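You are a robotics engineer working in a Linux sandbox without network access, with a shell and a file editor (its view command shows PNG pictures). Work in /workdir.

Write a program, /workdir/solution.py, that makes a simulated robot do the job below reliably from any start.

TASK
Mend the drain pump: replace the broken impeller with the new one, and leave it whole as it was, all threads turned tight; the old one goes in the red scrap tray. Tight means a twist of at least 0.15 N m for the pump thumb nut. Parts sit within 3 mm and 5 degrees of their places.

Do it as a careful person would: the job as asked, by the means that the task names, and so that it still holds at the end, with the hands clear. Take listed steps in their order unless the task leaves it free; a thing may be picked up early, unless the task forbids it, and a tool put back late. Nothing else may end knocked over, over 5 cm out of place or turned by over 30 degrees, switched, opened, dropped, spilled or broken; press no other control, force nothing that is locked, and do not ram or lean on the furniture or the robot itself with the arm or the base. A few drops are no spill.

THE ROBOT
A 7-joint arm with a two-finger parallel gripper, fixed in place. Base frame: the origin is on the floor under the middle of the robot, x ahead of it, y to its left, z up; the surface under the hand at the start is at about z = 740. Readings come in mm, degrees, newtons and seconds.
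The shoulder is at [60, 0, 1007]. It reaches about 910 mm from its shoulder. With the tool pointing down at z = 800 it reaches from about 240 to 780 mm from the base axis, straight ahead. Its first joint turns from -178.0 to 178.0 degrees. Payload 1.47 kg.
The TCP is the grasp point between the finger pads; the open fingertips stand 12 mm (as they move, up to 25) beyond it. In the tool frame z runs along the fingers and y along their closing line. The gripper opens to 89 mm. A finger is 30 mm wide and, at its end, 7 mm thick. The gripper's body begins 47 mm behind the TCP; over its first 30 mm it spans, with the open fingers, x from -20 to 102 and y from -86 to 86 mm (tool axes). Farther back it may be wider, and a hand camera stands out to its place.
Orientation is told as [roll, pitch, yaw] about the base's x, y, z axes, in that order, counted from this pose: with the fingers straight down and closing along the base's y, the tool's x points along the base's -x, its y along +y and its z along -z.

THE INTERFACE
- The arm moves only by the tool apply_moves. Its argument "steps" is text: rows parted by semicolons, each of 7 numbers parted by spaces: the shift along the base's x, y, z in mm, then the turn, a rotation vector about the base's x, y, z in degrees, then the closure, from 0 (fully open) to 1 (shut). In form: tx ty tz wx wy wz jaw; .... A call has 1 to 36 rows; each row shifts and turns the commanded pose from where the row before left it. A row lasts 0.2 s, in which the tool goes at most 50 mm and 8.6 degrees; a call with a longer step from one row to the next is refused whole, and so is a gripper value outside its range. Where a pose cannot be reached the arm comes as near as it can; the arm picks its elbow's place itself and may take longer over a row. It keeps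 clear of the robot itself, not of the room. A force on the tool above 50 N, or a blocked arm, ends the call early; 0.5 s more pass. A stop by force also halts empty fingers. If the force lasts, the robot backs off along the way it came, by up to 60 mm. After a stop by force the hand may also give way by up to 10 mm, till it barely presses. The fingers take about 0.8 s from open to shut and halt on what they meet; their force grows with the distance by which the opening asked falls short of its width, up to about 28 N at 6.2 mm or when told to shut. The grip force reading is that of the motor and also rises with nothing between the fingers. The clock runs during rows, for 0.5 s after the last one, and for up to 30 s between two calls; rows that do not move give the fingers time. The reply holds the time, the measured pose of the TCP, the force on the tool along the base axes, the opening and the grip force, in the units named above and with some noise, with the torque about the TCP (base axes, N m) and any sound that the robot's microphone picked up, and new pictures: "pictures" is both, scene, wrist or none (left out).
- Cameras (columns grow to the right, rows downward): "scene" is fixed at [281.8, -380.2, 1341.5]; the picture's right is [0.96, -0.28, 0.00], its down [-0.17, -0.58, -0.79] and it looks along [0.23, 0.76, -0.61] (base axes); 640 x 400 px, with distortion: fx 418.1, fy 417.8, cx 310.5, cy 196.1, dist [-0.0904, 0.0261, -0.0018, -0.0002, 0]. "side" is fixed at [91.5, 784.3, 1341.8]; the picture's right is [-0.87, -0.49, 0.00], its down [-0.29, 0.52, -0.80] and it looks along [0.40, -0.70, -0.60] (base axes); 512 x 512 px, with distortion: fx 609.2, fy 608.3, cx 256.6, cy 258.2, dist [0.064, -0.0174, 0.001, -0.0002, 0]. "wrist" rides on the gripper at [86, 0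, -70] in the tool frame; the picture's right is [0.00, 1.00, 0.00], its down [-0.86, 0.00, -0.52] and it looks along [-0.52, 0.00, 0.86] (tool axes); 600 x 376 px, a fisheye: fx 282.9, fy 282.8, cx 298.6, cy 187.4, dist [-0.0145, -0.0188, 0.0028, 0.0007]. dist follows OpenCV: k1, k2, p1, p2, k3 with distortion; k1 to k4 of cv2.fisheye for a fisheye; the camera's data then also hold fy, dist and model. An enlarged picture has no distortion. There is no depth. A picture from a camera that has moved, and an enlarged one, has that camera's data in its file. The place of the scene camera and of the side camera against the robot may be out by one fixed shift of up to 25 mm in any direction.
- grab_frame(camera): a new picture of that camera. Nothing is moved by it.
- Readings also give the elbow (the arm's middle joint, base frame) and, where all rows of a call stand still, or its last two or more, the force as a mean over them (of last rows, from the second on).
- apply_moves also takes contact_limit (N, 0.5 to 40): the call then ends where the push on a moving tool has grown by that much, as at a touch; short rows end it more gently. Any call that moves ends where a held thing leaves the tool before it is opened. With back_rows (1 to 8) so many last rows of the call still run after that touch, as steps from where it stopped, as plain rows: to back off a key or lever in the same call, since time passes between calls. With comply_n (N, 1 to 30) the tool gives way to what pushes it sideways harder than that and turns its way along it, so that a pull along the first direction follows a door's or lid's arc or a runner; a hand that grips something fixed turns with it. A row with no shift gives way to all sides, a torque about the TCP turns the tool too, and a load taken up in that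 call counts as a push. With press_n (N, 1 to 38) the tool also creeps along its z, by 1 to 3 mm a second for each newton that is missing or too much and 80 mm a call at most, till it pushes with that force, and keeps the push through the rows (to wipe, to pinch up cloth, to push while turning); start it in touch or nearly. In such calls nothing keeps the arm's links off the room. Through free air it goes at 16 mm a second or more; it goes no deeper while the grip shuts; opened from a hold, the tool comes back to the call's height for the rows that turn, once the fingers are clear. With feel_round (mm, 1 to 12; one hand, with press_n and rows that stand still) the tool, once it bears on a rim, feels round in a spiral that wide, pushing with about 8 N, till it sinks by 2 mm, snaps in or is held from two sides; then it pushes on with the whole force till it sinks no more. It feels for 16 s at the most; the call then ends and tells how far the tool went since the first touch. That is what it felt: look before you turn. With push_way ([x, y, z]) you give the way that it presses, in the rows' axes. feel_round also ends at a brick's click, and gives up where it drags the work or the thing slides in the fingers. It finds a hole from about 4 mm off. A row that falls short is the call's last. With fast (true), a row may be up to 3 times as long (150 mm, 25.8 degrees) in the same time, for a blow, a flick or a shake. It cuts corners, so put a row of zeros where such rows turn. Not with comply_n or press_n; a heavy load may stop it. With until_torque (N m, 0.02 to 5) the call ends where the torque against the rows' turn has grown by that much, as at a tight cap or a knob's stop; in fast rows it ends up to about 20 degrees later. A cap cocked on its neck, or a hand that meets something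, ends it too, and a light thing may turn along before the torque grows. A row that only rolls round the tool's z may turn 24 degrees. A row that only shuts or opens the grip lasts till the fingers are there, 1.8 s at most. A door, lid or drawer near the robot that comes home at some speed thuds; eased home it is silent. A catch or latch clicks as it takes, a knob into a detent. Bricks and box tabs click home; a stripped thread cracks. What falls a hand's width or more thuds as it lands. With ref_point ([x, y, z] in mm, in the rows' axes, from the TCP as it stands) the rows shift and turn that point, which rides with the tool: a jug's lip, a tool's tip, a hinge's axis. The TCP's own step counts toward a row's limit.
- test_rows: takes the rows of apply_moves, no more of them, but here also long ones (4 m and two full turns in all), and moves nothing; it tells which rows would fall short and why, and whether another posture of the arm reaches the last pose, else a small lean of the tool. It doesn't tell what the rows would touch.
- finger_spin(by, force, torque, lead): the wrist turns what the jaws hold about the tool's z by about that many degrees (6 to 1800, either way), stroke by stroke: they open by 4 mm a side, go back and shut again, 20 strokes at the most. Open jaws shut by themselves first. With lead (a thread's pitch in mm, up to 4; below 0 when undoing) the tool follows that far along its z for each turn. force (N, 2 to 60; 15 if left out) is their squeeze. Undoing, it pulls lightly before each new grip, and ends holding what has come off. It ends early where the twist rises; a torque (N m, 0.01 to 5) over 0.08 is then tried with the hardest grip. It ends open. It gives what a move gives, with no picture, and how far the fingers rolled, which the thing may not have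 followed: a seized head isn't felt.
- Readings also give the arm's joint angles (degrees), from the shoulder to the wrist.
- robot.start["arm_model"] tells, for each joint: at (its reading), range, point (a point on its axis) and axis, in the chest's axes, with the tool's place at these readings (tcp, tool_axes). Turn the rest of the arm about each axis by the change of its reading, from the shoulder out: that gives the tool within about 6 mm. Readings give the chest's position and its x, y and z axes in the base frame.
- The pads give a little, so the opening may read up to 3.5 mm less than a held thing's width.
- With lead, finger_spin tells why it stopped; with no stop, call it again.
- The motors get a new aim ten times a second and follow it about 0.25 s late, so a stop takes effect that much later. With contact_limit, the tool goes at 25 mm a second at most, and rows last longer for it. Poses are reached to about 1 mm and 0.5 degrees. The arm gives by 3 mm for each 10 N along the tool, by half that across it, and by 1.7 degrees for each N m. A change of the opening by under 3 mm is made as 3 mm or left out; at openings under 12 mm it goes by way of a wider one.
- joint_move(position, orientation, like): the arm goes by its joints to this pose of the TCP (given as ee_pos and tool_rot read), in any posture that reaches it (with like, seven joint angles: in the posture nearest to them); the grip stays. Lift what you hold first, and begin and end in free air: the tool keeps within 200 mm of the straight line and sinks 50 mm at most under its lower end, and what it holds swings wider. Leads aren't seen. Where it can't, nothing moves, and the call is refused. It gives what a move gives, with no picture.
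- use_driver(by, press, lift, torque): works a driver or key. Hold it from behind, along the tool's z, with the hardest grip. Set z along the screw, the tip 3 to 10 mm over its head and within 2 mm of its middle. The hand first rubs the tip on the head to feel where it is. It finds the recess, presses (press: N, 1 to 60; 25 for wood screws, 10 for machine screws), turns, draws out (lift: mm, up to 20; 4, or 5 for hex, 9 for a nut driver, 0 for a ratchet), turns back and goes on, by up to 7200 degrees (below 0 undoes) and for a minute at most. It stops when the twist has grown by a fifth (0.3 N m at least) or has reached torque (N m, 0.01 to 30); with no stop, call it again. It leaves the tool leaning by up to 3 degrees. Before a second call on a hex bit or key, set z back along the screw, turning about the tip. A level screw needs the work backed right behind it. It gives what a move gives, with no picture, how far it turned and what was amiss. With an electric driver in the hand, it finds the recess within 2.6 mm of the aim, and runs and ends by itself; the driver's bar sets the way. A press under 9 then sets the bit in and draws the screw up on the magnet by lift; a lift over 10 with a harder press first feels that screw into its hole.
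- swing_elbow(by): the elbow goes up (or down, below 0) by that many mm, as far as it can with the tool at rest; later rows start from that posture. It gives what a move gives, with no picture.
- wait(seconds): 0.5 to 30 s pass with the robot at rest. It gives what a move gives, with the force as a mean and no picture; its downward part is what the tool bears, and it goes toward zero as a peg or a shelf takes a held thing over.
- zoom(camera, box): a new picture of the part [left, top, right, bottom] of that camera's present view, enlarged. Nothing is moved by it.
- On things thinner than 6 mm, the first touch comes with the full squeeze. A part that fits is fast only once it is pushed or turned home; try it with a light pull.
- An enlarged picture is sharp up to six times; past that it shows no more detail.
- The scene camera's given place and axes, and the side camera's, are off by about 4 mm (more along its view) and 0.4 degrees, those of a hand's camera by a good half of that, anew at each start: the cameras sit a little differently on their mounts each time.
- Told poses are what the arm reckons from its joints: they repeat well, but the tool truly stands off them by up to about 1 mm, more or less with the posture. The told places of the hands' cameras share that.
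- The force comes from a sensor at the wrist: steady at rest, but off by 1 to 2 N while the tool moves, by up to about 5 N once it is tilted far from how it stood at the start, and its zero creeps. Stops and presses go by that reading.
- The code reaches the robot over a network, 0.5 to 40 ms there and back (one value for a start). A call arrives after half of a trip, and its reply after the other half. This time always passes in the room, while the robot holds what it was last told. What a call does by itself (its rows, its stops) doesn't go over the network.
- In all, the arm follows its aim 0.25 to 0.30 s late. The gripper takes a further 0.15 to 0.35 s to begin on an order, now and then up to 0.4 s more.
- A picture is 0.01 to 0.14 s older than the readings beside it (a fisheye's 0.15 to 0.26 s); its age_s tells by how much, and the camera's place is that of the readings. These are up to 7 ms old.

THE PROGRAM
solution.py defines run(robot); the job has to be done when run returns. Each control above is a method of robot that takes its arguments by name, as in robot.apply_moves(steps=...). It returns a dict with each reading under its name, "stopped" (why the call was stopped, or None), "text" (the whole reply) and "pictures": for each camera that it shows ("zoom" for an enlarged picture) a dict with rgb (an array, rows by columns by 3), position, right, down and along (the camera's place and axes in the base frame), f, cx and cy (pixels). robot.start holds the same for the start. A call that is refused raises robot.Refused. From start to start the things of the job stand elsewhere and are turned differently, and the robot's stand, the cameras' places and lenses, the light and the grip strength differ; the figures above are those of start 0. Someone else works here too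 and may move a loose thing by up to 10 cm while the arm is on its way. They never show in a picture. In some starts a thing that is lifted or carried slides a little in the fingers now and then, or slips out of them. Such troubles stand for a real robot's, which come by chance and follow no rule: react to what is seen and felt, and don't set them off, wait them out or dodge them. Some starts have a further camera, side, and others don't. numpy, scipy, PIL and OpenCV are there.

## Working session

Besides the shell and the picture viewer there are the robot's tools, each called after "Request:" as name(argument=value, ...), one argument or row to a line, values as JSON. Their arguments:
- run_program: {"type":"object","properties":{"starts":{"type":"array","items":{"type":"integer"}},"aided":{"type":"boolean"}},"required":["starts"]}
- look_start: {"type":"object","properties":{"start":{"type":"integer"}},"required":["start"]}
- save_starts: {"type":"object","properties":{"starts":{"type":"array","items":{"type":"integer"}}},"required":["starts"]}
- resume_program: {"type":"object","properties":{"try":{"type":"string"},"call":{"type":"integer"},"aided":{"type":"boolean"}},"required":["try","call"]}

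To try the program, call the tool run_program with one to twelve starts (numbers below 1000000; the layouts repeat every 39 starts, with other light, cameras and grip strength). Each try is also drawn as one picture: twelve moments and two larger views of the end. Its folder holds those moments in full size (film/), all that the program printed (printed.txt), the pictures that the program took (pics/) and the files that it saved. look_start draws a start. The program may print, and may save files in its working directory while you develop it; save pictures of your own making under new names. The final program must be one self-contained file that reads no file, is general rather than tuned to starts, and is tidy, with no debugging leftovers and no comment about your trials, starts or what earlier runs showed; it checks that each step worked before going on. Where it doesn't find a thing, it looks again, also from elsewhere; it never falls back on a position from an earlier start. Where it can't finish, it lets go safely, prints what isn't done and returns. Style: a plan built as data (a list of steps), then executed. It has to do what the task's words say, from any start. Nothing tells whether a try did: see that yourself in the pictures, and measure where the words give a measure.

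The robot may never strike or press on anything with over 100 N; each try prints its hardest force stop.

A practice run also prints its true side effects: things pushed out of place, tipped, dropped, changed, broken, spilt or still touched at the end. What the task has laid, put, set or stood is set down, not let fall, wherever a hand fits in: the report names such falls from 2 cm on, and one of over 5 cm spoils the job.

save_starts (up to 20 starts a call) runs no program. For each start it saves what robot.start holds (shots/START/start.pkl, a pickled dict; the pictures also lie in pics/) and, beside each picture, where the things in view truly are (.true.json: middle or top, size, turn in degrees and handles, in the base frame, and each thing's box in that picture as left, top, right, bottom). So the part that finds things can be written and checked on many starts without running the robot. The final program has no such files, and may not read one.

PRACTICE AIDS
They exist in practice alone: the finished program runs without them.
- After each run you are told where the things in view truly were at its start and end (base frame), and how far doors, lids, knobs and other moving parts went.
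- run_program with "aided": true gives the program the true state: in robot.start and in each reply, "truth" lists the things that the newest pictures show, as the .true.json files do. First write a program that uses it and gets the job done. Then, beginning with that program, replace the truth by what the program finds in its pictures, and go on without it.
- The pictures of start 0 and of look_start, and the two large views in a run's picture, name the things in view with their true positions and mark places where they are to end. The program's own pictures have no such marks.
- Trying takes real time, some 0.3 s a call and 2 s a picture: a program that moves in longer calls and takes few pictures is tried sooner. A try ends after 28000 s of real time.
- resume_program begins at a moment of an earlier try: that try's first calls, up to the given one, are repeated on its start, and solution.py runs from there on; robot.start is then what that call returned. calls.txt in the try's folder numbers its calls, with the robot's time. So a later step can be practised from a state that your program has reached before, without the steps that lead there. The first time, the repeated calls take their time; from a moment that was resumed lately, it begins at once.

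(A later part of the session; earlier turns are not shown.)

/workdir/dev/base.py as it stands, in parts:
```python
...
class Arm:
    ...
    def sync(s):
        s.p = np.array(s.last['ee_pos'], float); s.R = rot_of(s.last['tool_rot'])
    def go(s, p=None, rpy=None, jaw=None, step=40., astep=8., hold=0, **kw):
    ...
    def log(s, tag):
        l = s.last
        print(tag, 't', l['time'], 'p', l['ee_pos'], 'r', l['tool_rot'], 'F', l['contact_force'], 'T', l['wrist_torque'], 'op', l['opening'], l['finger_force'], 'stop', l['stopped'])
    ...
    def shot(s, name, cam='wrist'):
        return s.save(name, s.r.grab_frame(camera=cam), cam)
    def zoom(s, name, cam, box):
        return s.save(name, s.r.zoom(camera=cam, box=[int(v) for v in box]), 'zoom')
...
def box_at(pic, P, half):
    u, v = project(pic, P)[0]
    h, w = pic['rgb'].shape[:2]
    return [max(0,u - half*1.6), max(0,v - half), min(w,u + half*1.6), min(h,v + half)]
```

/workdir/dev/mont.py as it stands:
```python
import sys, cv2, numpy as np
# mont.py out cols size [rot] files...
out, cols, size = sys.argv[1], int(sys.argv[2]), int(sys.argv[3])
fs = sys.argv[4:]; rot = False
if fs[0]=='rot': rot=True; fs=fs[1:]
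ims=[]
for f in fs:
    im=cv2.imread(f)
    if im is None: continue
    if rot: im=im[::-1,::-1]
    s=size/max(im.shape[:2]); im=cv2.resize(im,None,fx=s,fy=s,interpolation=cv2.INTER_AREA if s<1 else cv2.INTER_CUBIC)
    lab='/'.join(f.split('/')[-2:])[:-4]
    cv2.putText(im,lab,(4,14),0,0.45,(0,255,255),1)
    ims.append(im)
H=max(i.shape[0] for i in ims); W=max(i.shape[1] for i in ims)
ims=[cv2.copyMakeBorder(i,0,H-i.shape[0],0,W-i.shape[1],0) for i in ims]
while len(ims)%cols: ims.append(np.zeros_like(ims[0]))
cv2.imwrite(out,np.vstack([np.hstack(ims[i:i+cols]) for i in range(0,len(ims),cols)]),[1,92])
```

Request:
run_program(
  starts=[0],
  aided=true,
)

```text
start 0: the program ran to its end; ended at 272 s after 18 calls; force stops 0; side effects: none; picture: runs/006_start0/film.png
truly, at the start (base frame, mm): pump motor middle [523.0, 233.0, 797.0], turned -46.0 degrees; pump housing middle [514.0, 224.0, 818.0], turned -46.0 degrees; pump cover middle [523.0, 233.0, 851.0], turned -46.0 degrees; new impeller middle [449.0, 479.0, 755.0], turned 124.0 degrees; pump thumb nut middle [488.0, 269.0, 850.0], turned -46.0 degrees; pump thumb nut middle [558.0, 197.0, 850.0], turned -46.0 degrees; red scrap tray top [466.0, 45.0, 744.0], turned -84.0 degrees; parts tray middle [435.0, 483.0, 747.0], turned -86.0 degrees; leaflet middle [737.0, 191.0, 873.0], turned -89.0 degrees; red scrap tray middle [466.0, 45.0, 747.0], turned -84.0 degrees
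truly, at the end (base frame, mm): pump motor middle [523.0, 232.0, 797.0], turned -45.0 degrees; pump housing middle [514.0, 223.0, 818.0], turned -45.0 degrees; pump cover middle [523.0, 232.0, 851.0], turned -45.0 degrees; new impeller middle [449.0, 479.0, 755.0], turned 124.0 degrees; pump thumb nut middle [487.0, 267.0, 856.0], turned -92.0 degrees; pump thumb nut middle [558.0, 197.0, 850.0], turned -45.0 degrees; red scrap tray top [466.0, 45.0, 744.0], turned -84.0 degrees; leaflet middle [737.0, 191.0, 873.0], turned -89.0 degrees; parts tray middle [435.0, 483.0, 747.0], turned -86.0 degrees; red scrap tray middle [466.0, 45.0, 747.0], turned -84.0 degrees
 'centre': [737.0, 191.0, 873.0], 'size': [420.0, 193.0, 265.0], 'yaw': -89.0, 'tilt': 0, 'foot_top_z': [740.0, 1005.0]}, {'name': 'parts tray', 'centre': [435.0, 483.0, 747.0], 'size': [240.0, 240.0, 14.0], 'yaw': -86.0, 'tilt': 0, 'foot_top_z': [740.0, 754.0]}, {'name': 'red scrap tray', 'centre': [466.0, 45.0, 747.0], 'size': [130.0, 130.0, 14.0], 'yaw': -84.0, 'tilt': 0, 'foot_top_z': [740.0, 754.0]}])]
time: 271.9
ee_pos: [487.7, 266.8, 881.3]
tool_rot: [0.3, 0.2, 13.0]
contact_force: [0.0, 0.1, 0.4]
mean force: [0.06, 0.17, 0.32]
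wrist_torque: [-0.02, 0.0, 0.01]
opening: 36.5
finger_force: 0.0
joint angles: [0.6, 14.3, 33.0, 116.5, -9.5, 51.9, -154.3]
elbow: [175.0, 30.0, 1280.1]
chest position: [-0.1, -0.0, 1006.8]
chest axes: [[1.0, 0.0, 0.0], [0.0, 1.0, 0.0], [0.0, 0.0, 1.0]]
fingers rolled: -720.0
strokes: 7
[('finger_force', 0.0), ('joint angles', [0.6, 14.3, 33.0, 116.5, -9.5, 51.9, -154.3]), ('elbow', [175.0, 30.0, 1280.1]), ('chest position', [-0.1, -0.0, 1006.8]), ('chest axes', [[1.0, 0.0, 0.0], [0.0, 1.0, 0.0], [0.0, 0.0, 1.0]]), ('fingers rolled', -720.0), ('strokes', 7), ('truth', [{'name': 'pump motor', 'centre': [523.0, 232.0, 797.0], 'size': [170.0, 110.0, 115.0], 'yaw': -45.0, 'tilt': 0, 'foot_top_z': [740.0, 855.0]}, {'name': 'pump housing', 'centre': [514.0, 223.0, 818.0], 'size': [118.0, 83.0, 32.0], 'yaw': -45.0, 'tilt': 0, 'foot_top_z': [802.0, 834.0]}, {'name': 'pump cover', 'centre': [523.0, 232.0, 851.0], 'size': [120.0, 58.0, 34.0], 'yaw': -45.0, 'tilt': 0, 'foot_top_z': [834.0, 868.0]}, {'name': 'new impeller', 'centre': [449.0, 479.0, 755.0], 'size': [40.0, 40.0, 23.0], 'yaw': 124.0, 'tilt': 0, 'foot_top_z': [744.0, 767.0]}, {'name': 'pump thumb nut', 'centre': [487.0, 267.0, 856.0], 'size': [24.0, 24.0, 21.0], 'yaw': -92.0, 'tilt': 0, 'foot_top_z': [846.0, 867.0]}, {'name': 'pump thumb nut', 'centre': [558.0, 197.0, 850.0], 'size': [24.0, 24.0, 21.0], 'yaw': -45.0, 'tilt': 0, 'foot_top_z': [840.0, 861.0]}, {'name': 'red scrap tray', 'top': [466.0, 45.0, 744.0], 'size': [124.0, 124.0], 'yaw': -84.0}, {'name': 'leaflet', 'centre': [737.0, 191.0, 873.0], 'size': [420.0, 193.0, 265.0], 'yaw': -89.0, 'tilt': 0, 'foot_top_z': [740.0, 1005.0]}, {'name': 'parts tray', 'centre': [435.0, 483.0, 747.0], 'size': [240.0, 240.0, 14.0], 'yaw': -86.0, 'tilt': 0, 'foot_top_z': [740.0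, 754.0]}, {'name': 'red scrap tray', 'centre': [466.0, 45.0, 747.0], 'size': [130.0, 130.0, 14.0], 'yaw': -84.0, 'tilt': 0, 'foot_top_z': [740.0, 754.0]}])]
```

```bash
cd /workdir; d=runs/006_start0; grep -vE "^chest|^elbow" $d/printed.txt | cut -c1-220; python3 dev/mont.py view/m.jpg 4 420 $d/n1z.png $d/n2z.png $d/n3z.png $d/n2s.png $d/sp0.png $d/sp1.png $d/sp2.png $d/sp3.png
```

```text
go t 1.8 p [488.0, 269.3, 1000.1] r [0.1, 0.3, -46.1] F [-0.1, 0.0, 0.3] T [0.0, -0.02, 0.0] op 39.7 0.0 stop None
go t 3.0 p [487.8, 269.1, 900.7] r [0.0, -0.1, -45.9] F [0.1, 0.1, 0.4] T [-0.01, 0.01, 0.01] op 39.7 0.0 stop None
go t 5.4 p [487.9, 269.0, 873.7] r [0.0, -0.1, -45.9] F [-0.1, 0.0, 0.2] T [0.01, -0.02, 0.0] op 39.7 0.0 stop None
go t 7.6 p [487.8, 268.9, 873.8] r [0.0, -0.1, -45.9] F [0.7, 0.6, 0.1] T [-0.08, 0.05, 0.0] op 24.0 27.7 stop None
time: 7.6
ee_pos: [487.8, 268.9, 873.8]
tool_rot: [0.0, -0.1, -45.9]
contact_force: [0.7, 0.6, 0.1]
mean force: [-0.45, -0.31, 0.56]
wrist_torque: [-0.08, 0.05, 0.0]
opening: 24.0
finger_force: 27.7
joint angles: [33.6, 13.0, -1.4, 117.0, 0.3, 50.1, -102.1]
joints allow a turn about the tool's z of: [310.0, -70.0]
time: 69.7
ee_pos: [488.2, 268.1, 875.5]
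tool_rot: [-0.6, 0.2, 3.5]
contact_force: [0.0, 0.3, 0.1]
mean force: [0.07, 0.21, 0.17]
wrist_torque: [-0.04, 0.01, 0.0]
opening: 35.9
finger_force: 0.0
joint angles: [10.5, 14.1, 23.0, 116.3, -7.5, 51.4, -145.9]
fingers rolled: -770.0
strokes: 5
[('finger_force', 0.0), ('joint angles', [10.5, 14.1, 23.0, 116.3, -7.5, 51.4, -145.9]), ('elbow', [172.9, 42.2, 1279.0]), ('chest position', [-0.1, -0.0, 1006.8]), ('chest axes', [[1.0, 0.0, 0.0], [0.0, 1.0, 0.0], [0.0,
time: 132.5
ee_pos: [487.9, 267.6, 877.4]
tool_rot: [-0.1, -0.2, 13.6]
contact_force: [0.2, 0.2, 0.3]
mean force: [0.22, 0.16, 0.35]
wrist_torque: [-0.03, 0.03, 0.0]
opening: 35.9
finger_force: 0.1
joint angles: [3.1, 14.3, 30.5, 116.9, -9.5, 50.9, -154.6]
fingers rolled: -730.0
strokes: 5
[('finger_force', 0.1), ('joint angles', [3.1, 14.3, 30.5, 116.9, -9.5, 50.9, -154.6]), ('elbow', [175.0, 33.0, 1280.2]), ('chest position', [-0.1, -0.0, 1006.8]), ('chest axes', [[1.0, 0.0, 0.0], [0.0, 1.0, 0.0], [0.0, 
time: 195.9
ee_pos: [488.3, 266.8, 879.3]
tool_rot: [0.6, 0.1, 13.2]
contact_force: [0.1, 0.2, 0.5]
mean force: [0.17, 0.17, 0.44]
wrist_torque: [-0.03, 0.02, 0.0]
opening: 35.9
finger_force: 0.0
joint angles: [1.2, 14.4, 32.2, 116.7, -9.0, 51.3, -154.9]
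fingers rolled: -720.0
strokes: 5
[('finger_force', 0.0), ('joint angles', [1.2, 14.4, 32.2, 116.7, -9.0, 51.3, -154.9]), ('elbow', [175.0, 30.0, 1280.1]), ('chest position', [-0.1, -0.0, 1006.8]), ('chest axes', [[1.0, 0.0, 0.0], [0.0, 1.0, 0.0], [0.0, 
time: 271.9
ee_pos: [487.7, 266.8, 881.3]
tool_rot: [0.3, 0.2, 13.0]
contact_force: [0.0, 0.1, 0.4]
mean force: [0.06, 0.17, 0.32]
wrist_torque: [-0.02, 0.0, 0.01]
opening: 36.5
finger_force: 0.0
joint angles: [0.6, 14.3, 33.0, 116.5, -9.5, 51.9, -154.3]
fingers rolled: -720.0
strokes: 7
[('finger_force', 0.0), ('joint angles', [0.6, 14.3, 33.0, 116.5, -9.5, 51.9, -154.3]), ('elbow', [175.0, 30.0, 1280.1]), ('chest position', [-0.1, -0.0, 1006.8]), ('chest axes', [[1.0, 0.0, 0.0], [0.0, 1.0, 0.0], [0.0, 
```

View /workdir/view/m.jpg

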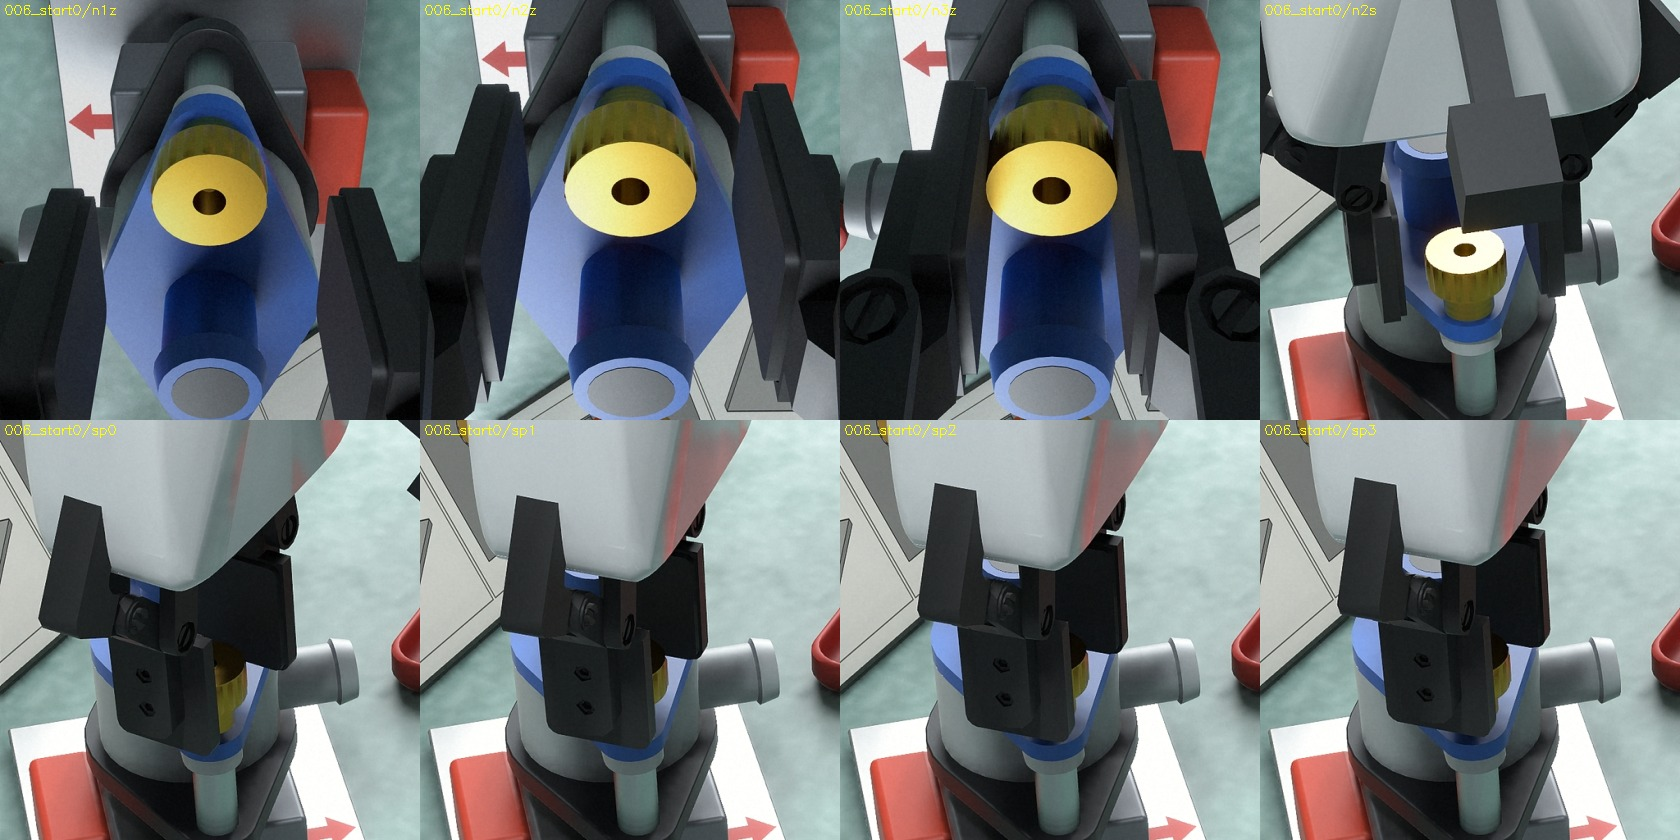

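```bash
cd /workdir; d=runs/006_start0; grep "^\[('finger" $d/printed.txt | python3 -c "
import sys
for l in sys.stdin:
    d=dict(eval(l))
    print([(t['name'][-5:],t['centre'],t['yaw'],t['tilt']) for t in d['truth'] if 'pump' in t['name']])
"; cat $d/calls.txt; ls -la --time-style=full-iso $d | head -30
```

```text
[('motor', [523.0, 233.0, 797.0], -46.0, 0), ('using', [514.0, 224.0, 818.0], -46.0, 0), ('cover', [523.0, 233.0, 851.0], -46.0, 0), ('b nut', [488.0, 268.0, 853.0], 3.0, 0), ('b nut', [558.0, 197.0, 850.0], -46.0, 0)]
[('motor', [523.0, 233.0, 797.0], -45.0, 0), ('using', [514.0, 224.0, 818.0], -45.0, 0), ('cover', [523.0, 232.0, 851.0], -45.0, 0), ('b nut', [488.0, 268.0, 855.0], 13.0, 0), ('b nut', [558.0, 197.0, 850.0], -45.0, 0)]
[('motor', [523.0, 232.0, 797.0], -45.0, 0), ('using', [514.0, 224.0, 818.0], -45.0, 0), ('cover', [523.0, 232.0, 851.0], -45.0, 0), ('b nut', [488.0, 268.0, 856.0], 12.0, 0), ('b nut', [558.0, 197.0, 850.0], -45.0, 0)]
[('motor', [523.0, 232.0, 797.0], -45.0, 0), ('using', [514.0, 223.0, 818.0], -45.0, 0), ('cover', [523.0, 232.0, 851.0], -45.0, 0), ('b nut', [487.0, 267.0, 856.0], -92.0, 0), ('b nut', [558.0, 197.0, 850.0], -45.0, 0)]
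1 1.8 s apply_moves
2 3.0 s apply_moves
3 3.1 s grab_frame
4 3.1 s zoom
5 5.4 s apply_moves
6 5.4 s grab_frame
7 5.5 s zoom
8 5.5 s zoom
9 7.6 s apply_moves
10 7.6 s zoom
11 69.7 s finger_spin
12 69.7 s zoom
13 132.5 s finger_spin
14 132.5 s zoom
15 195.9 s finger_spin
16 196.0 s zoom
17 271.9 s finger_spin
18 271.9 s zoom
total 14064
drwxr-xr-x 4 agent agent    4096 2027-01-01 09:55:19.301281815 +0000 .
drwxr-xr-x 6 agent agent    4096 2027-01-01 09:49:57.509270053 +0000 ..
-rw-r--r-- 1 agent agent     325 1970-01-01 00:00:00.000000000 +0000 calls.txt
drwxr-xr-x 2 agent agent    4096 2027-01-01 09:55:19.293281814 +0000 film
-rw-r--r-- 1 agent agent 1452595 1970-01-01 00:00:00.000000000 +0000 film.png
-rw-r--r-- 1 agent agent  677421 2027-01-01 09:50:00.597358457 +0000 n1.pkl
-rw-r--r-- 1 agent agent  384935 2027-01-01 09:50:00.593270166 +0000 n1.png
-rw-r--r-- 1 agent agent 1080520 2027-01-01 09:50:01.261270190 +0000 n1z.pkl
-rw-r--r-- 1 agent agent  544160 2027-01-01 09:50:01.257270190 +0000 n1z.png
-rw-r--r-- 1 agent agent  677421 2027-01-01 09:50:03.065270256 +0000 n2.pkl
-rw-r--r-- 1 agent agent  375926 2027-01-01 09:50:03.061270256 +0000 n2.png
-rw-r--r-- 1 agent agent  786952 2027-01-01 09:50:04.130776006 +0000 n2s.pkl
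-rw-r--r-- 1 agent agent  385293 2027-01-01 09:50:04.125270295 +0000 n2s.png
-rw-r--r-- 1 agent agent 1080520 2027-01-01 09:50:03.665713984 +0000 n2z.pkl
-rw-r--r-- 1 agent agent  560166 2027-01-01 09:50:03.661270278 +0000 n2z.png
-rw-r--r-- 1 agent agent 1080520 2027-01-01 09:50:07.596278309 +0000 n3z.pkl
-rw-r--r-- 1 agent agent  559677 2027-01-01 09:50:07.589270422 +0000 n3z.png
drwxr-xr-x 2 agent agent    4096 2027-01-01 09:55:06.760230728 +0000 pics
-rw-r--r-- 1 agent agent    9264 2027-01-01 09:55:06.056658660 +0000 printed.txt
-rw-r--r-- 1 agent agent    3630 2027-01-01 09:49:57.515282160 +0000 solution.py
-rw-r--r-- 1 agent agent  786952 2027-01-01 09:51:21.726608091 +0000 sp0.pkl
-rw-r--r-- 1 agent agent  377354 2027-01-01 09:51:21.721273131 +0000 sp0.png
-rw-r--r-- 1 agent agent  786952 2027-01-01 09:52:31.769275691 +0000 sp1.pkl
-rw-r--r-- 1 agent agent  381077 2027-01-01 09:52:31.765275691 +0000 sp1.png
-rw-r--r-- 1 agent agent  786952 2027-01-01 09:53:40.305208581 +0000 sp2.pkl
-rw-r--r-- 1 agent agent  383132 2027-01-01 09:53:40.301278196 +0000 sp2.png
-rw-r--r-- 1 agent agent  786952 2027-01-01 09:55:06.781570967 +0000 sp3.pkl
-rw-r--r-- 1 agent agent  383138 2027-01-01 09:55:06.777281357 +0000 sp3.png
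```

```bash
cd /workdir; cat >> dev/base.py <<'E'
def tr(rep, key='pump'):
    print('   TRUE', [(t['name'][-7:], t['centre'], t['yaw'], t['tilt']) for t in rep.get('truth', []) if 'centre' in t and any(k in t['name'] for k in key.split())])
E
cat dev/base.py - > solution.py <<'E'
def run(robot):
    a = Arm(robot); a.jaw = .6
    a.go([487.3, 267.3, 878], [0,0,-46], hold=2)
    p = a.shot('n1'); 
    a.zoom('n1z', 'wrist', box_at(p, [488, 269, 866], 50))
    a.go(jaw=1, hold=1)
    for i in range(8):
        a.go(a.p+[0,0,2], step=1, hold=2, contact_limit=8)
        print(a.last.get('mean force'))
        r = robot.grab_frame(camera='side'); tr(r)
    a.zoom('n2z', 'wrist', box_at(p, [488, 269, 866], 70))
    a.zoom('sp', 'side', [150, 205, 240, 300])
E
```

```text
(no output)
```

Request:
resume_program(
  try="006_start0",
  call=15,
  aided=true,
)

```text
start 0: the program ran to its end; ended at 212 s after 22 calls; force stops 0; side effects: pump nut0 is still touched; picture: runs/007_start0/film.png
truly, at the start (base frame, mm): pump motor middle [523.0, 233.0, 797.0], turned -46.0 degrees; pump housing middle [514.0, 224.0, 818.0], turned -46.0 degrees; pump cover middle [523.0, 233.0, 851.0], turned -46.0 degrees; new impeller middle [449.0, 479.0, 755.0], turned 124.0 degrees; pump thumb nut middle [488.0, 269.0, 850.0], turned -46.0 degrees; pump thumb nut middle [558.0, 197.0, 850.0], turned -46.0 degrees; red scrap tray top [466.0, 45.0, 744.0], turned -84.0 degrees; parts tray middle [435.0, 483.0, 747.0], turned -86.0 degrees; leaflet middle [737.0, 191.0, 873.0], turned -89.0 degrees; red scrap tray middle [466.0, 45.0, 747.0], turned -84.0 degrees
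truly, at the end (base frame, mm): pump motor middle [523.0, 232.0, 797.0], turned -45.0 degrees; pump housing middle [514.0, 224.0, 818.0], turned -45.0 degrees; pump cover middle [523.0, 232.0, 851.0], turned -45.0 degrees; new impeller middle [449.0, 479.0, 755.0], turned 124.0 degrees; pump thumb nut middle [488.0, 267.0, 873.0], turned 12.0 degrees; pump thumb nut middle [558.0, 197.0, 850.0], turned -45.0 degrees; red scrap tray top [466.0, 45.0, 744.0], turned -84.0 degrees; leaflet middle [737.0, 191.0, 873.0], turned -89.0 degrees; parts tray middle [435.0, 483.0, 747.0], turned -86.0 degrees; red scrap tray middle [466.0, 45.0, 747.0], turned -84.0 degrees
-0.03]
   TRUE [('p motor', [523.0, 232.0, 797.0], -45.0, 0), ('housing', [514.0, 224.0, 818.0], -45.0, 0), ('p cover', [523.0, 232.0, 851.0], -45.0, 0), ('umb nut', [488.0, 268.0, 860.0], 12.0, 0), ('umb nut', [558.0, 197.0, 850.0], -45.0, 0)]
go t 204.6 p [487.1, 267.7, 884.0] r [0.0, 0.1, -45.9] F [0.1, 0.2, 0.0] T [-0.03, 0.01, -0.02] op 24.0 27.9 stop None
[0.09, 0.18, 0.0]
   TRUE [('p motor', [523.0, 232.0, 797.0], -45.0, 0), ('housing', [514.0, 224.0, 818.0], -45.0, 0), ('p cover', [523.0, 232.0, 851.0], -45.0, 0), ('umb nut', [488.0, 267.0, 862.0], 12.0, 0), ('umb nut', [558.0, 197.0, 850.0], -45.0, 0)]
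go t 206.0 p [487.0, 267.8, 886.2] r [0.0, 0.1, -45.9] F [0.1, 0.1, 0.0] T [-0.02, 0.02, 0.0] op 24.0 27.5 stop None
[0.07, 0.14, 0.06]
   TRUE [('p motor', [523.0, 232.0, 797.0], -45.0, 0), ('housing', [514.0, 224.0, 818.0], -45.0, 0), ('p cover', [523.0, 232.0, 851.0], -45.0, 0), ('umb nut', [487.0, 267.0, 864.0], 12.0, 0), ('umb nut', [558.0, 197.0, 850.0], -45.0, 0)]
go t 207.5 p [486.7, 267.7, 888.3] r [0.0, 0.1, -45.9] F [0.0, 0.2, -0.1] T [-0.02, 0.0, 0.0] op 24.0 28.3 stop None
[0.03, 0.1, -0.06]
   TRUE [('p motor', [523.0, 232.0, 797.0], -45.0, 0), ('housing', [514.0, 224.0, 818.0], -45.0, 0), ('p cover', [523.0, 232.0, 851.0], -45.0, 0), ('umb nut', [487.0, 267.0, 866.0], 12.0, 0), ('umb nut', [558.0, 197.0, 850.0], -45.0, 0)]
go t 208.9 p [487.7, 267.3, 890.1] r [0.0, 0.1, -45.9] F [0.1, 0.1, -0.1] T [-0.01, 0.02, -0.01] op 24.0 28.3 stop None
[0.06, 0.06, -0.06]
   TRUE [('p motor', [523.0, 232.0, 797.0], -45.0, 0), ('housing', [514.0, 224.0, 818.0], -45.0, 0), ('p cover', [523.0, 232.0, 851.0], -45.0, 0), ('umb nut', [488.0, 267.0, 868.0], 12.0, 0), ('umb nut', [558.0, 197.0, 850.0], -45.0, 0)]
go t 210.4 p [487.5, 267.5, 892.8] r [0.1, 0.1, -45.9] F [0.1, 0.1, -0.1] T [-0.01, 0.02, -0.01] op 24.0 27.7 stop None
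[0.04, 0.08, -0.12]
   TRUE [('p motor', [523.0, 232.0, 797.0], -45.0, 0), ('housing', [514.0, 224.0, 818.0], -45.0, 0), ('p cover', [523.0, 232.0, 851.0], -45.0, 0), ('umb nut', [488.0, 267.0, 871.0], 12.0, 0), ('umb nut', [558.0, 197.0, 850.0], -45.0, 0)]
go t 211.8 p [487.5, 267.4, 894.7] r [0.1, 0.1, -45.9] F [0.0, 0.0, -0.1] T [0.0, 0.01, -0.01] op 24.0 28.2 stop None
[0.04, 0.14, -0.05]
   TRUE [('p motor', [523.0, 232.0, 797.0], -45.0, 0), ('housing', [514.0, 224.0, 818.0], -45.0, 0), ('p cover', [523.0, 232.0, 851.0], -45.0, 0), ('umb nut', [488.0, 267.0, 873.0], 12.0, 0), ('umb nut', [558.0, 197.0, 850.0], -45.0, 0)]
```

```bash
cd /workdir; cat >> dev/base.py <<'E'
def rows(a, rr, tag='rows', **kw):
    a.last = a.r.apply_moves(steps='; '.join(' '.join('%.4f' % v for v in r) for r in rr), **kw)
    a.log(tag); return a.last
def roll(a, deg, jaw, pre=0, post=0, **kw):
    n = int(np.ceil(abs(deg) / 23.9)); a.jaw = jaw
    r = rows(a, [[0]*6+[jaw]]*pre + [[0,0,0,0,0,deg/n,jaw]]*n + [[0]*6+[jaw]]*post, 'roll', **kw)
    a.R = Rot.from_euler('z', deg, degrees=True) * a.R
    if r['stopped']: a.sync()
    return r
def truth(robot, name, near=None):
    th = [t for t in robot.grab_frame(camera='side')['truth'] if t['name'] == name and 'centre' in t]
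    if near is not None: th.sort(key=lambda t: np.linalg.norm(np.array(t['centre'][:2]) - near[:2]))
    return th[0]
E
cat dev/base.py - > solution.py <<'E'
def run(robot):
    a = Arm(robot); a.jaw = 1
    a.go([487.5, 267.4, 920], [0,0,-46])
    a.go([400, 420, 920])
    a.go([400, 420, 785])
    a.go([400, 420, 760], step=2, contact_limit=3)
    a.go(jaw=.6, hold=1)
    a.go([400, 420, 920])
    a.go([558, 197, 920])
    a.go([558, 197, 872], hold=1)
    tr(robot.grab_frame(camera='side'))
    roll(a, -220, .6); print(a.last['joint angles'])
    a.go(jaw=1)
    for k in range(8):
        a.go(rpy=None)
        r = rows(a, [[0,0,0,0,0,1.5,1]], 'tw'); a.R = Rot.from_euler('z', 1.5, degrees=True) * a.R
    roll(a, 258, 1); print(a.last['joint angles'])
    for k in range(8):
        a.go(jaw=.64)
        roll(a, -270, .64)
        a.go(a.p+[0,0,.75])
        a.go(jaw=1)
        roll(a, 270, 1)
        if k >= 4:
            r = rows(a, [[0,0,1,0,0,0,1]]*2+[[0,0,0,0,0,0,1]]*2, 'pull'); a.p = a.p+[0,0,2]
            tr(robot.grab_frame(camera='side'))
            if r['mean force'][2] > -2: break
            a.go(a.p-[0,0,2])
    a.go(a.p+[0,0,15], step=3, contact_limit=8)
    tr(robot.grab_frame(camera='side'))
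E
```

```text
(no output)
```

Request:
resume_program(
  try="007_start0",
  call=37,
  aided=true,
)

```text
start 0: the program ran to its end; ended at 293 s after 57 calls; force stops 0; side effects: pump nut1 is still touched; picture: runs/008_start0/film.png
truly, at the start (base frame, mm): pump motor middle [523.0, 233.0, 797.0], turned -46.0 degrees; pump housing middle [514.0, 224.0, 818.0], turned -46.0 degrees; pump cover middle [523.0, 233.0, 851.0], turned -46.0 degrees; new impeller middle [449.0, 479.0, 755.0], turned 124.0 degrees; pump thumb nut middle [488.0, 269.0, 850.0], turned -46.0 degrees; pump thumb nut middle [558.0, 197.0, 850.0], turned -46.0 degrees; red scrap tray top [466.0, 45.0, 744.0], turned -84.0 degrees; parts tray middle [435.0, 483.0, 747.0], turned -86.0 degrees; leaflet middle [737.0, 191.0, 873.0], turned -89.0 degrees; red scrap tray middle [466.0, 45.0, 747.0], turned -84.0 degrees
truly, at the end (base frame, mm): pump motor middle [523.0, 232.0, 797.0], turned -45.0 degrees; pump housing middle [514.0, 223.0, 818.0], turned -45.0 degrees; pump cover middle [523.0, 232.0, 851.0], turned -45.0 degrees; new impeller middle [449.0, 479.0, 755.0], turned 124.0 degrees; pump thumb nut middle [401.0, 420.0, 754.0], turned 12.0 degrees; pump thumb nut middle [558.0, 196.0, 855.0], turned 136.0 degrees; red scrap tray top [466.0, 45.0, 744.0], turned -84.0 degrees; leaflet middle [737.0, 191.0, 873.0], turned -89.0 degrees; red scrap tray middle [466.0, 45.0, 747.0], turned -84.0 degrees; parts tray middle [435.0, 483.0, 747.0], turned -86.0 degrees
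1, 197.2, 873.8] r [0.1, -0.1, 94.0] F [0.0, 0.1, 0.3] T [-0.02, 0.02, 0.01] op 32.4 0.0 stop None
go t 267.1 p [557.8, 196.1, 874.7] r [0.1, -0.1, 94.1] F [0.1, 0.2, 0.3] T [-0.04, 0.04, 0.0] op 32.4 0.0 stop None
go t 268.5 p [558.3, 196.9, 874.5] r [0.1, -0.1, 94.1] F [0.2, 0.8, 0.4] T [0.01, 0.03, 0.01] op 23.2 27.8 stop None
roll t 271.5 p [558.9, 196.3, 875.3] r [0.0, -0.3, 4.0] F [2.2, -1.2, 1.9] T [-0.06, 0.03, -0.02] op 23.5 28.0 stop None
go t 272.7 p [557.8, 196.6, 874.3] r [0.0, -0.3, 4.1] F [0.0, 0.2, 0.4] T [-0.01, 0.01, 0.0] op 32.4 0.0 stop None
roll t 275.8 p [558.1, 196.4, 874.4] r [0.0, -0.1, 94.0] F [0.1, 0.1, 0.5] T [-0.02, 0.02, -0.01] op 32.4 0.2 stop None
go t 276.6 p [558.3, 196.2, 875.1] r [0.0, -0.1, 94.1] F [0.0, 0.1, 0.4] T [-0.03, 0.01, -0.01] op 32.4 0.0 stop None
go t 277.8 p [558.3, 196.2, 875.2] r [0.0, -0.1, 94.1] F [0.0, 0.1, 0.5] T [-0.03, 0.02, -0.01] op 23.2 27.9 stop None
roll t 280.8 p [558.1, 196.2, 876.2] r [0.0, -0.1, 4.3] F [-0.8, -0.3, 2.8] T [-0.04, 0.03, -0.02] op 23.2 27.9 stop None
go t 281.8 p [557.9, 196.3, 874.9] r [0.0, -0.1, 3.8] F [0.0, 0.1, 0.4] T [0.01, 0.01, 0.0] op 32.4 0.1 stop None
roll t 284.8 p [558.3, 196.7, 875.4] r [-0.3, -0.1, 93.8] F [-0.2, 0.2, 0.4] T [-0.03, -0.02, 0.0] op 32.4 0.1 stop None
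go t 285.6 p [558.1, 196.6, 876.2] r [-0.3, -0.1, 94.1] F [0.0, 0.4, 0.4] T [-0.05, 0.01, 0.0] op 32.4 0.0 stop None
go t 286.8 p [558.2, 196.6, 876.5] r [-0.3, -0.1, 94.1] F [-0.2, 0.2, 0.5] T [-0.03, 0.02, 0.0] op 23.5 27.3 stop None
roll t 289.8 p [558.7, 196.4, 877.1] r [-0.1, -0.1, 4.0] F [-0.6, -0.7, 3.4] T [-0.03, 0.04, -0.02] op 23.2 27.9 stop None
pull t 291.2 p [558.7, 196.4, 877.1] r [-0.1, -0.1, 3.9] F [1.0, 0.1, -1.9] T [0.0, -0.01, 0.02] op 23.2 27.9 stop None
   TRUE [('p motor', [523.0, 232.0, 797.0], -45.0, 0), ('housing', [514.0, 224.0, 818.0], -45.0, 0), ('p cover', [523.0, 232.0, 851.0], -45.0, 0), ('umb nut', [401.0, 420.0, 754.0], 12.0, 0), ('umb nut', [558.0, 197.0, 855.0], 136.0, 0)]
go t 292.6 p [558.7, 195.7, 877.2] r [0.1, -0.2, 3.8] F [2.0, -0.4, -3.7] T [0.09, 0.04, -0.01] op 23.2 27.3 stop stopped in row 4: the force on the tool changed by as much as was asked; the commanded pose now lies on the row's line, as far along as the tool got
   TRUE [('p motor', [523.0, 232.0, 797.0], -45.0, 0), ('housing', [514.0, 223.0, 818.0], -45.0, 0), ('p cover', [523.0, 232.0, 851.0], -45.0, 0), ('umb nut', [401.0, 420.0, 754.0], 12.0, 0), ('umb nut', [558.0, 196.0, 855.0], 136.0, 0)]
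```

```bash
cd /workdir; head -48 runs/008_start0/printed.txt | cut -c1-200
```

```text
go t 212.8 p [487.3, 267.9, 920.3] r [0.1, 0.1, -45.9] F [0.1, 0.2, 0.0] T [-0.02, 0.02, -0.01] op 24.0 28.2 stop None
go t 214.4 p [400.3, 420.3, 919.9] r [0.0, 0.1, -46.0] F [0.3, 0.0, 0.2] T [0.0, 0.03, 0.0] op 24.0 27.6 stop None
go t 215.9 p [400.2, 420.4, 784.1] r [0.0, 0.1, -45.9] F [0.1, 0.2, 0.0] T [-0.01, 0.02, -0.01] op 24.0 28.0 stop None
go t 217.7 p [400.0, 420.2, 776.3] r [0.1, 0.1, -45.9] F [0.1, 0.5, 0.6] T [-0.03, 0.01, 0.0] op 24.0 27.6 stop stopped in row 7: the force on the tool changed by as much as was asked; the commanded p
go t 219.1 p [400.0, 420.2, 776.3] r [0.1, 0.1, -45.9] F [0.0, 0.1, 0.5] T [-0.03, 0.01, 0.0] op 35.6 0.0 stop None
go t 220.5 p [400.0, 420.0, 920.1] r [0.0, -0.1, -45.9] F [0.0, 0.0, 0.1] T [-0.01, 0.01, 0.0] op 35.6 0.2 stop None
go t 222.5 p [558.0, 196.6, 919.6] r [-0.1, 0.0, -45.8] F [-0.3, 0.2, 0.4] T [-0.02, -0.04, 0.0] op 35.6 0.1 stop None
go t 223.7 p [557.8, 196.4, 871.8] r [-0.1, -0.1, -45.9] F [0.1, 0.1, 0.4] T [-0.02, 0.02, 0.0] op 35.6 0.0 stop None
   TRUE [('p motor', [523.0, 232.0, 797.0], -45.0, 0), ('housing', [514.0, 224.0, 818.0], -45.0, 0), ('p cover', [523.0, 232.0, 851.0], -45.0, 0), ('umb nut', [401.0, 420.0, 754.0], 12.0, 0), ('umb nu
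roll t 226.4 p [558.2, 196.7, 872.0] r [-0.3, -0.2, 94.1] F [0.1, 0.1, 0.4] T [-0.01, 0.02, -0.01] op 35.6 0.1 stop None
[28.2, 18.3, -7.3, 110.0, 3.0, 51.6, 105.3]
go t 227.8 p [558.0, 196.8, 872.0] r [-0.3, -0.2, 94.0] F [-0.2, 0.0, 0.5] T [-0.02, 0.04, -0.01] op 23.5 28.2 stop None
go t 228.6 p [558.0, 196.8, 872.0] r [-0.3, -0.2, 94.0] F [-0.4, 0.1, 0.4] T [0.0, 0.03, 0.01] op 23.5 27.9 stop None
tw t 229.4 p [558.0, 196.8, 872.0] r [-0.3, -0.2, 95.5] F [0.2, 0.3, 0.3] T [-0.02, 0.01, -0.07] op 23.5 27.9 stop None
go t 230.2 p [558.0, 196.8, 872.0] r [-0.3, -0.2, 95.6] F [-0.7, -0.1, 0.7] T [-0.01, 0.07, -0.03] op 23.5 28.2 stop None
tw t 231.0 p [558.0, 196.8, 872.0] r [-0.3, -0.2, 97.0] F [-0.3, 0.1, 0.4] T [0.02, -0.02, -0.06] op 23.5 28.2 stop None
go t 231.8 p [558.0, 196.8, 872.0] r [-0.3, -0.2, 97.1] F [-0.1, 0.2, 0.4] T [-0.04, 0.01, -0.02] op 23.5 28.1 stop None
tw t 232.6 p [558.0, 196.8, 872.0] r [-0.3, -0.2, 98.5] F [0.0, 0.2, 0.4] T [-0.04, 0.02, -0.05] op 23.5 27.5 stop None
go t 233.4 p [558.0, 196.8, 872.0] r [-0.3, -0.2, 98.6] F [-0.2, -0.1, 0.4] T [0.01, 0.02, -0.04] op 23.5 27.8 stop None
tw t 234.2 p [557.9, 196.8, 872.0] r [-0.3, -0.2, 100.1] F [-0.1, -0.2, 0.4] T [-0.02, 0.0, -0.04] op 23.5 27.6 stop None
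go t 235.0 p [557.9, 196.8, 872.0] r [-0.3, -0.2, 100.1] F [-0.1, 0.0, 0.4] T [-0.04, 0.02, -0.02] op 23.5 27.8 stop None
tw t 235.8 p [557.9, 196.8, 872.0] r [-0.3, -0.2, 101.6] F [0.3, 0.1, 0.3] T [-0.02, 0.03, -0.04] op 23.5 28.0 stop None
go t 236.6 p [557.9, 196.8, 872.0] r [-0.3, -0.2, 101.6] F [0.4, 0.2, 0.4] T [-0.02, 0.02, -0.02] op 23.5 28.2 stop None
tw t 237.4 p [557.9, 196.8, 872.0] r [-0.3, -0.2, 103.1] F [0.0, 0.0, 0.4] T [-0.02, 0.01, -0.05] op 23.5 28.3 stop None
go t 238.2 p [557.9, 196.8, 872.0] r [-0.3, -0.2, 103.1] F [0.1, 0.0, 0.4] T [-0.03, 0.03, -0.01] op 23.5 27.6 stop None
tw t 239.0 p [557.9, 196.8, 872.0] r [-0.2, -0.2, 104.6] F [0.1, 0.0, 0.5] T [0.0, 0.0, -0.04] op 23.5 28.0 stop None
go t 239.8 p [557.9, 196.8, 872.0] r [-0.2, -0.2, 104.6] F [0.0, 0.0, 0.3] T [-0.05, 0.01, -0.01] op 23.5 27.6 stop None
tw t 240.6 p [557.9, 196.8, 872.0] r [-0.2, -0.2, 105.9] F [-0.1, 0.2, 0.4] T [-0.03, 0.0, -0.03] op 23.5 28.0 stop None
roll t 243.4 p [558.8, 196.4, 872.9] r [-0.2, -0.1, 3.9] F [2.2, -1.1, 2.0] T [-0.05, 0.05, -0.03] op 23.5 28.1 stop None
[-6.3, 21.0, 30.7, 109.3, -13.4, 53.2, -153.1]
go t 244.6 p [557.9, 197.0, 871.7] r [-0.2, -0.1, 4.0] F [0.1, 0.1, 0.3] T [-0.02, 0.01, -0.01] op 32.4 0.1 stop None
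roll t 247.6 p [558.5, 196.5, 871.6] r [-0.2, -0.1, 93.7] F [-0.1, 0.0, 0.3] T [0.0, 0.0, 0.0] op 32.4 0.1 stop None
go t 248.3 p [558.1, 196.7, 873.0] r [-0.2, -0.1, 94.0] F [0.0, 0.0, 0.1] T [0.0, 0.0, -0.01] op 32.4 0.2 stop None
go t 249.8 p [558.0, 196.7, 873.1] r [-0.2, -0.1, 94.0] F [-0.4, 0.0, 0.5] T [0.0, 0.03, -0.02] op 23.5 27.6 stop None
roll t 252.8 p [558.5, 196.5, 874.2] r [-0.2, -0.2, 4.1] F [-0.4, -0.1, 2.9] T [0.0, 0.02, -0.04] op 23.5 27.6 stop None
go t 253.9 p [558.3, 196.4, 872.8] r [-0.2, -0.2, 4.1] F [0.0, 0.1, 0.4] T [-0.02, 0.01, 0.0] op 32.4 0.2 stop None
roll t 256.9 p [558.3, 196.6, 872.5] r [0.1, 0.1, 93.7] F [-0.2, 0.2, 0.4] T [-0.02, -0.02, 0.0] op 32.4 0.0 stop None
go t 257.8 p [558.6, 196.5, 873.9] r [0.1, 0.1, 93.9] F [0.0, 0.1, 0.3] T [-0.01, 0.01, -0.01] op 32.4 0.1 stop None
go t 258.9 p [558.4, 196.5, 873.9] r [0.1, 0.1, 94.0] F [-0.4, 0.2, 0.6] T [-0.03, 0.04, -0.01] op 23.2 27.7 stop None
roll t 261.9 p [558.5, 196.3, 874.6] r [0.1, 0.1, 3.9] F [-0.6, -0.4, 2.8] T [-0.04, 0.06, -0.03] op 23.2 28.0 stop None
go t 263.1 p [558.5, 196.3, 873.4] r [0.1, 0.1, 3.9] F [0.2, 0.2, 0.3] T [-0.03, 0.04, 0.0] op 32.4 0.1 stop None
roll t 266.3 p [558.1, 197.2, 873.8] r [0.1, -0.1, 94.0] F [0.0, 0.1, 0.3] T [-0.02, 0.02, 0.01] op 32.4 0.0 stop None
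go t 267.1 p [557.8, 196.1, 874.7] r [0.1, -0.1, 94.1] F [0.1, 0.2, 0.3] T [-0.04, 0.04, 0.0] op 32.4 0.0 stop None
go t 268.5 p [558.3, 196.9, 874.5] r [0.1, -0.1, 94.1] F [0.2, 0.8, 0.4] T [0.01, 0.03, 0.01] op 23.2 27.8 stop None
roll t 271.5 p [558.9, 196.3, 875.3] r [0.0, -0.3, 4.0] F [2.2, -1.2, 1.9] T [-0.06, 0.03, -0.02] op 23.5 28.0 stop None
go t 272.7 p [557.8, 196.6, 874.3] r [0.0, -0.3, 4.1] F [0.0, 0.2, 0.4] T [-0.01, 0.01, 0.0] op 32.4 0.0 stop None
roll t 275.8 p [558.1, 196.4, 874.4] r [0.0, -0.1, 94.0] F [0.1, 0.1, 0.5] T [-0.02, 0.02, -0.01] op 32.4 0.2 stop None
go t 276.6 p [558.3, 196.2, 875.1] r [0.0, -0.1, 94.1] F [0.0, 0.1, 0.4] T [-0.03, 0.01, -0.01] op 32.4 0.0 stop None
```

```bash
cd /workdir; tail -3 runs/008_start0/calls.txt; cat dev/base.py - > solution.py <<'E'
def run(robot):
    a = Arm(robot); a.jaw = 1
    a.go(jaw=.64)
    a.go([558, 196.5, 876])
    roll(a, -270, .64)
    a.go(jaw=1)
    for k in range(8):
        roll(a, 90, 1); a.go(a.p+[0,0,.25])
        r = rows(a, [[0,0,1,0,0,0,1]]*2+[[0,0,0,0,0,0,1]]*2, 'pull'); a.p = a.p+[0,0,2]
        tr(robot.grab_frame(camera='side'), 'nut')
        if r['mean force'][2] > -.6: break
        a.go(a.p-[0,0,2])
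        if k%3==2:
            a.go(jaw=.64); roll(a, -270, .64); a.go(jaw=1)
    a.go(a.p+[0,0,15], step=3, contact_limit=8)
    a.go([558,196.5,920])
    y = a.last['tool_rot'][2]
    y = y if y < 10 else y - 360
    roll(a, -46 - y, 1)
    a.go([400, 470, 920])
    a.go([400, 470, 785])
    a.go([400, 470, 760], step=2, contact_limit=3)
    a.go(jaw=.55, hold=1)
    a.go([400, 470, 920])
    a.go([523, 232.3, 920], [0,0,-45.3])
    p = a.shot('c0'); a.zoom('c0z', 'wrist', box_at(p, [523, 232, 850], 100))
    a.go([523, 232.3, 872], step=10, hold=1)
    a.go(jaw=1, hold=1)
    p = a.shot('c1'); a.zoom('c1z', 'wrist', box_at(p, [523, 232, 850], 130))
    for k in range(6):
        a.go(a.p+[0,0,4], step=2, contact_limit=15)
    a.go(a.p+[0,0,30])
    p = a.shot('c2'); a.zoom('c2z', 'wrist', box_at(p, [523, 232, 870], 130))
    a.go([490, 540, 930])
    a.go([490, 540, 795])
    a.go([490, 540, 760], step=2, contact_limit=3)
    a.go(jaw=.3, hold=1)
    a.go([490, 540, 920])
    a.go([523, 232, 920])
    a.go([545, 209, 890])
    p = a.shot('h0'); a.zoom('h0z', 'wrist', box_at(p, [523, 232, 825], 80))
    a.zoom('h0s', 'side', [150, 205, 240, 300])
    a.zoom('h0c', 'scene', [300, 170, 370, 230])
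    print(robot.grab_frame(camera='wrist')['truth'])
E
```

```text
92 291.3 s grab_frame
93 292.6 s apply_moves
94 292.6 s grab_frame
```

Request:
resume_program(
  try="008_start0",
  call=91,
  aided=true,
)

```text
start 0: the program ran to its end; ended at 370 s after 72 calls; force stops 0; side effects: none; picture: runs/009_start0/film.png
truly, at the start (base frame, mm): pump motor middle [523.0, 233.0, 797.0], turned -46.0 degrees; pump housing middle [514.0, 224.0, 818.0], turned -46.0 degrees; pump cover middle [523.0, 233.0, 851.0], turned -46.0 degrees; new impeller middle [449.0, 479.0, 755.0], turned 124.0 degrees; pump thumb nut middle [488.0, 269.0, 850.0], turned -46.0 degrees; pump thumb nut middle [558.0, 197.0, 850.0], turned -46.0 degrees; red scrap tray top [466.0, 45.0, 744.0], turned -84.0 degrees; parts tray middle [435.0, 483.0, 747.0], turned -86.0 degrees; leaflet middle [737.0, 191.0, 873.0], turned -89.0 degrees; red scrap tray middle [466.0, 45.0, 747.0], turned -84.0 degrees
truly, at the end (base frame, mm): pump motor middle [523.0, 232.0, 797.0], turned -46.0 degrees; pump housing middle [514.0, 223.0, 818.0], turned -46.0 degrees; pump cover middle [490.0, 539.0, 761.0], turned -46.0 degrees; new impeller middle [449.0, 479.0, 755.0], turned 124.0 degrees; pump thumb nut middle [401.0, 420.0, 754.0], turned 12.0 degrees; pump thumb nut middle [400.0, 471.0, 754.0], turned -92.0 degrees; broken impeller middle [523.0, 232.0, 819.0], turned -46.0 degrees; red scrap tray top [466.0, 45.0, 744.0], turned -84.0 degrees; leaflet middle [737.0, 191.0, 873.0], turned -89.0 degrees; red scrap tray middle [466.0, 45.0, 747.0], turned -84.0 degrees; parts tray middle [435.0, 483.0, 747.0], turned -86.0 degrees
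one
go t 357.8 p [489.6, 539.7, 929.6] r [0.0, -0.1, -45.7] F [0.2, -0.1, 0.3] T [0.02, 0.02, 0.0] op 26.5 28.4 stop None
go t 359.4 p [489.0, 540.0, 793.5] r [0.0, -0.1, -45.6] F [-0.1, 0.3, -0.6] T [-0.06, 0.0, 0.0] op 26.5 28.6 stop None
go t 361.9 p [489.8, 540.5, 781.1] r [0.0, -0.1, -45.6] F [-0.2, 0.2, 0.8] T [-0.03, -0.01, 0.01] op 26.5 27.2 stop stopped in row 10: the force on the tool changed by as much as was asked; the commanded pose now lies on the row's line, as far along as the tool got
go t 363.5 p [489.6, 539.4, 781.3] r [0.0, -0.1, -45.6] F [0.0, 0.2, 0.3] T [-0.03, 0.0, 0.0] op 62.1 0.1 stop None
go t 365.0 p [490.0, 539.0, 920.0] r [0.1, 0.0, -45.6] F [0.1, 0.2, 0.5] T [-0.03, 0.01, 0.0] op 62.1 0.1 stop None
go t 368.0 p [522.4, 232.2, 919.7] r [0.0, 0.0, -45.6] F [-0.1, 0.3, 0.3] T [-0.04, 0.0, -0.01] op 62.1 0.3 stop None
go t 369.8 p [544.4, 209.2, 890.0] r [0.0, 0.0, -45.6] F [-0.1, 0.2, 0.4] T [-0.04, -0.01, 0.0] op 62.1 0.1 stop None
[{'name': 'pump motor', 'centre': [523.0, 232.0, 797.0], 'size': [170.0, 110.0, 115.0], 'yaw': -46.0, 'tilt': 0, 'foot_top_z': [740.0, 855.0]}, {'name': 'pump housing', 'centre': [514.0, 223.0, 818.0], 'size': [118.0, 83.0, 32.0], 'yaw': -46.0, 'tilt': 0, 'foot_top_z': [802.0, 834.0]}, {'name': 'pump cover', 'centre': [490.0, 539.0, 761.0], 'size': [120.0, 58.0, 34.0], 'yaw': -46.0, 'tilt': 0, 'foot_top_z': [744.0, 778.0]}, {'name': 'new impeller', 'centre': [449.0, 479.0, 755.0], 'size': [40.0, 40.0, 23.0], 'yaw': 124.0, 'tilt': 0, 'foot_top_z': [744.0, 767.0]}, {'name': 'pump thumb nut', 'centre': [401.0, 420.0, 754.0], 'size': [24.0, 24.0, 21.0], 'yaw': 12.0, 'tilt': 0, 'foot_top_z': [744.0, 765.0]}, {'name': 'pump thumb nut', 'centre': [400.0, 471.0, 754.0], 'size': [24.0, 24.0, 21.0], 'yaw': -92.0, 'tilt': 0,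 'foot_top_z': [744.0, 765.0]}, {'name': 'broken impeller', 'centre': [523.0, 232.0, 819.0], 'size': [40.0, 40.0, 23.0], 'yaw': -46.0, 'tilt': 0, 'foot_top_z': [807.0, 830.0]}, {'name': 'red scrap tray', 'top': [466.0, 45.0, 744.0], 'size': [124.0, 124.0], 'yaw': -84.0}, {'name': 'leaflet', 'centre': [737.0, 191.0, 873.0], 'size': [420.0, 193.0, 265.0], 'yaw': -89.0, 'tilt': 0, 'foot_top_z': [740.0, 1005.0]}, {'name': 'red scrap tray', 'centre': [466.0, 45.0, 747.0], 'size': [130.0, 130.0, 14.0], 'yaw': -84.0, 'tilt': 0, 'foot_top_z': [740.0, 754.0]}, {'name': 'parts tray', 'centre': [435.0, 483.0, 747.0], 'size': [240.0, 240.0, 14.0], 'yaw': -86.0, 'tilt': 0, 'foot_top_z': [740.0, 754.0]}]
```

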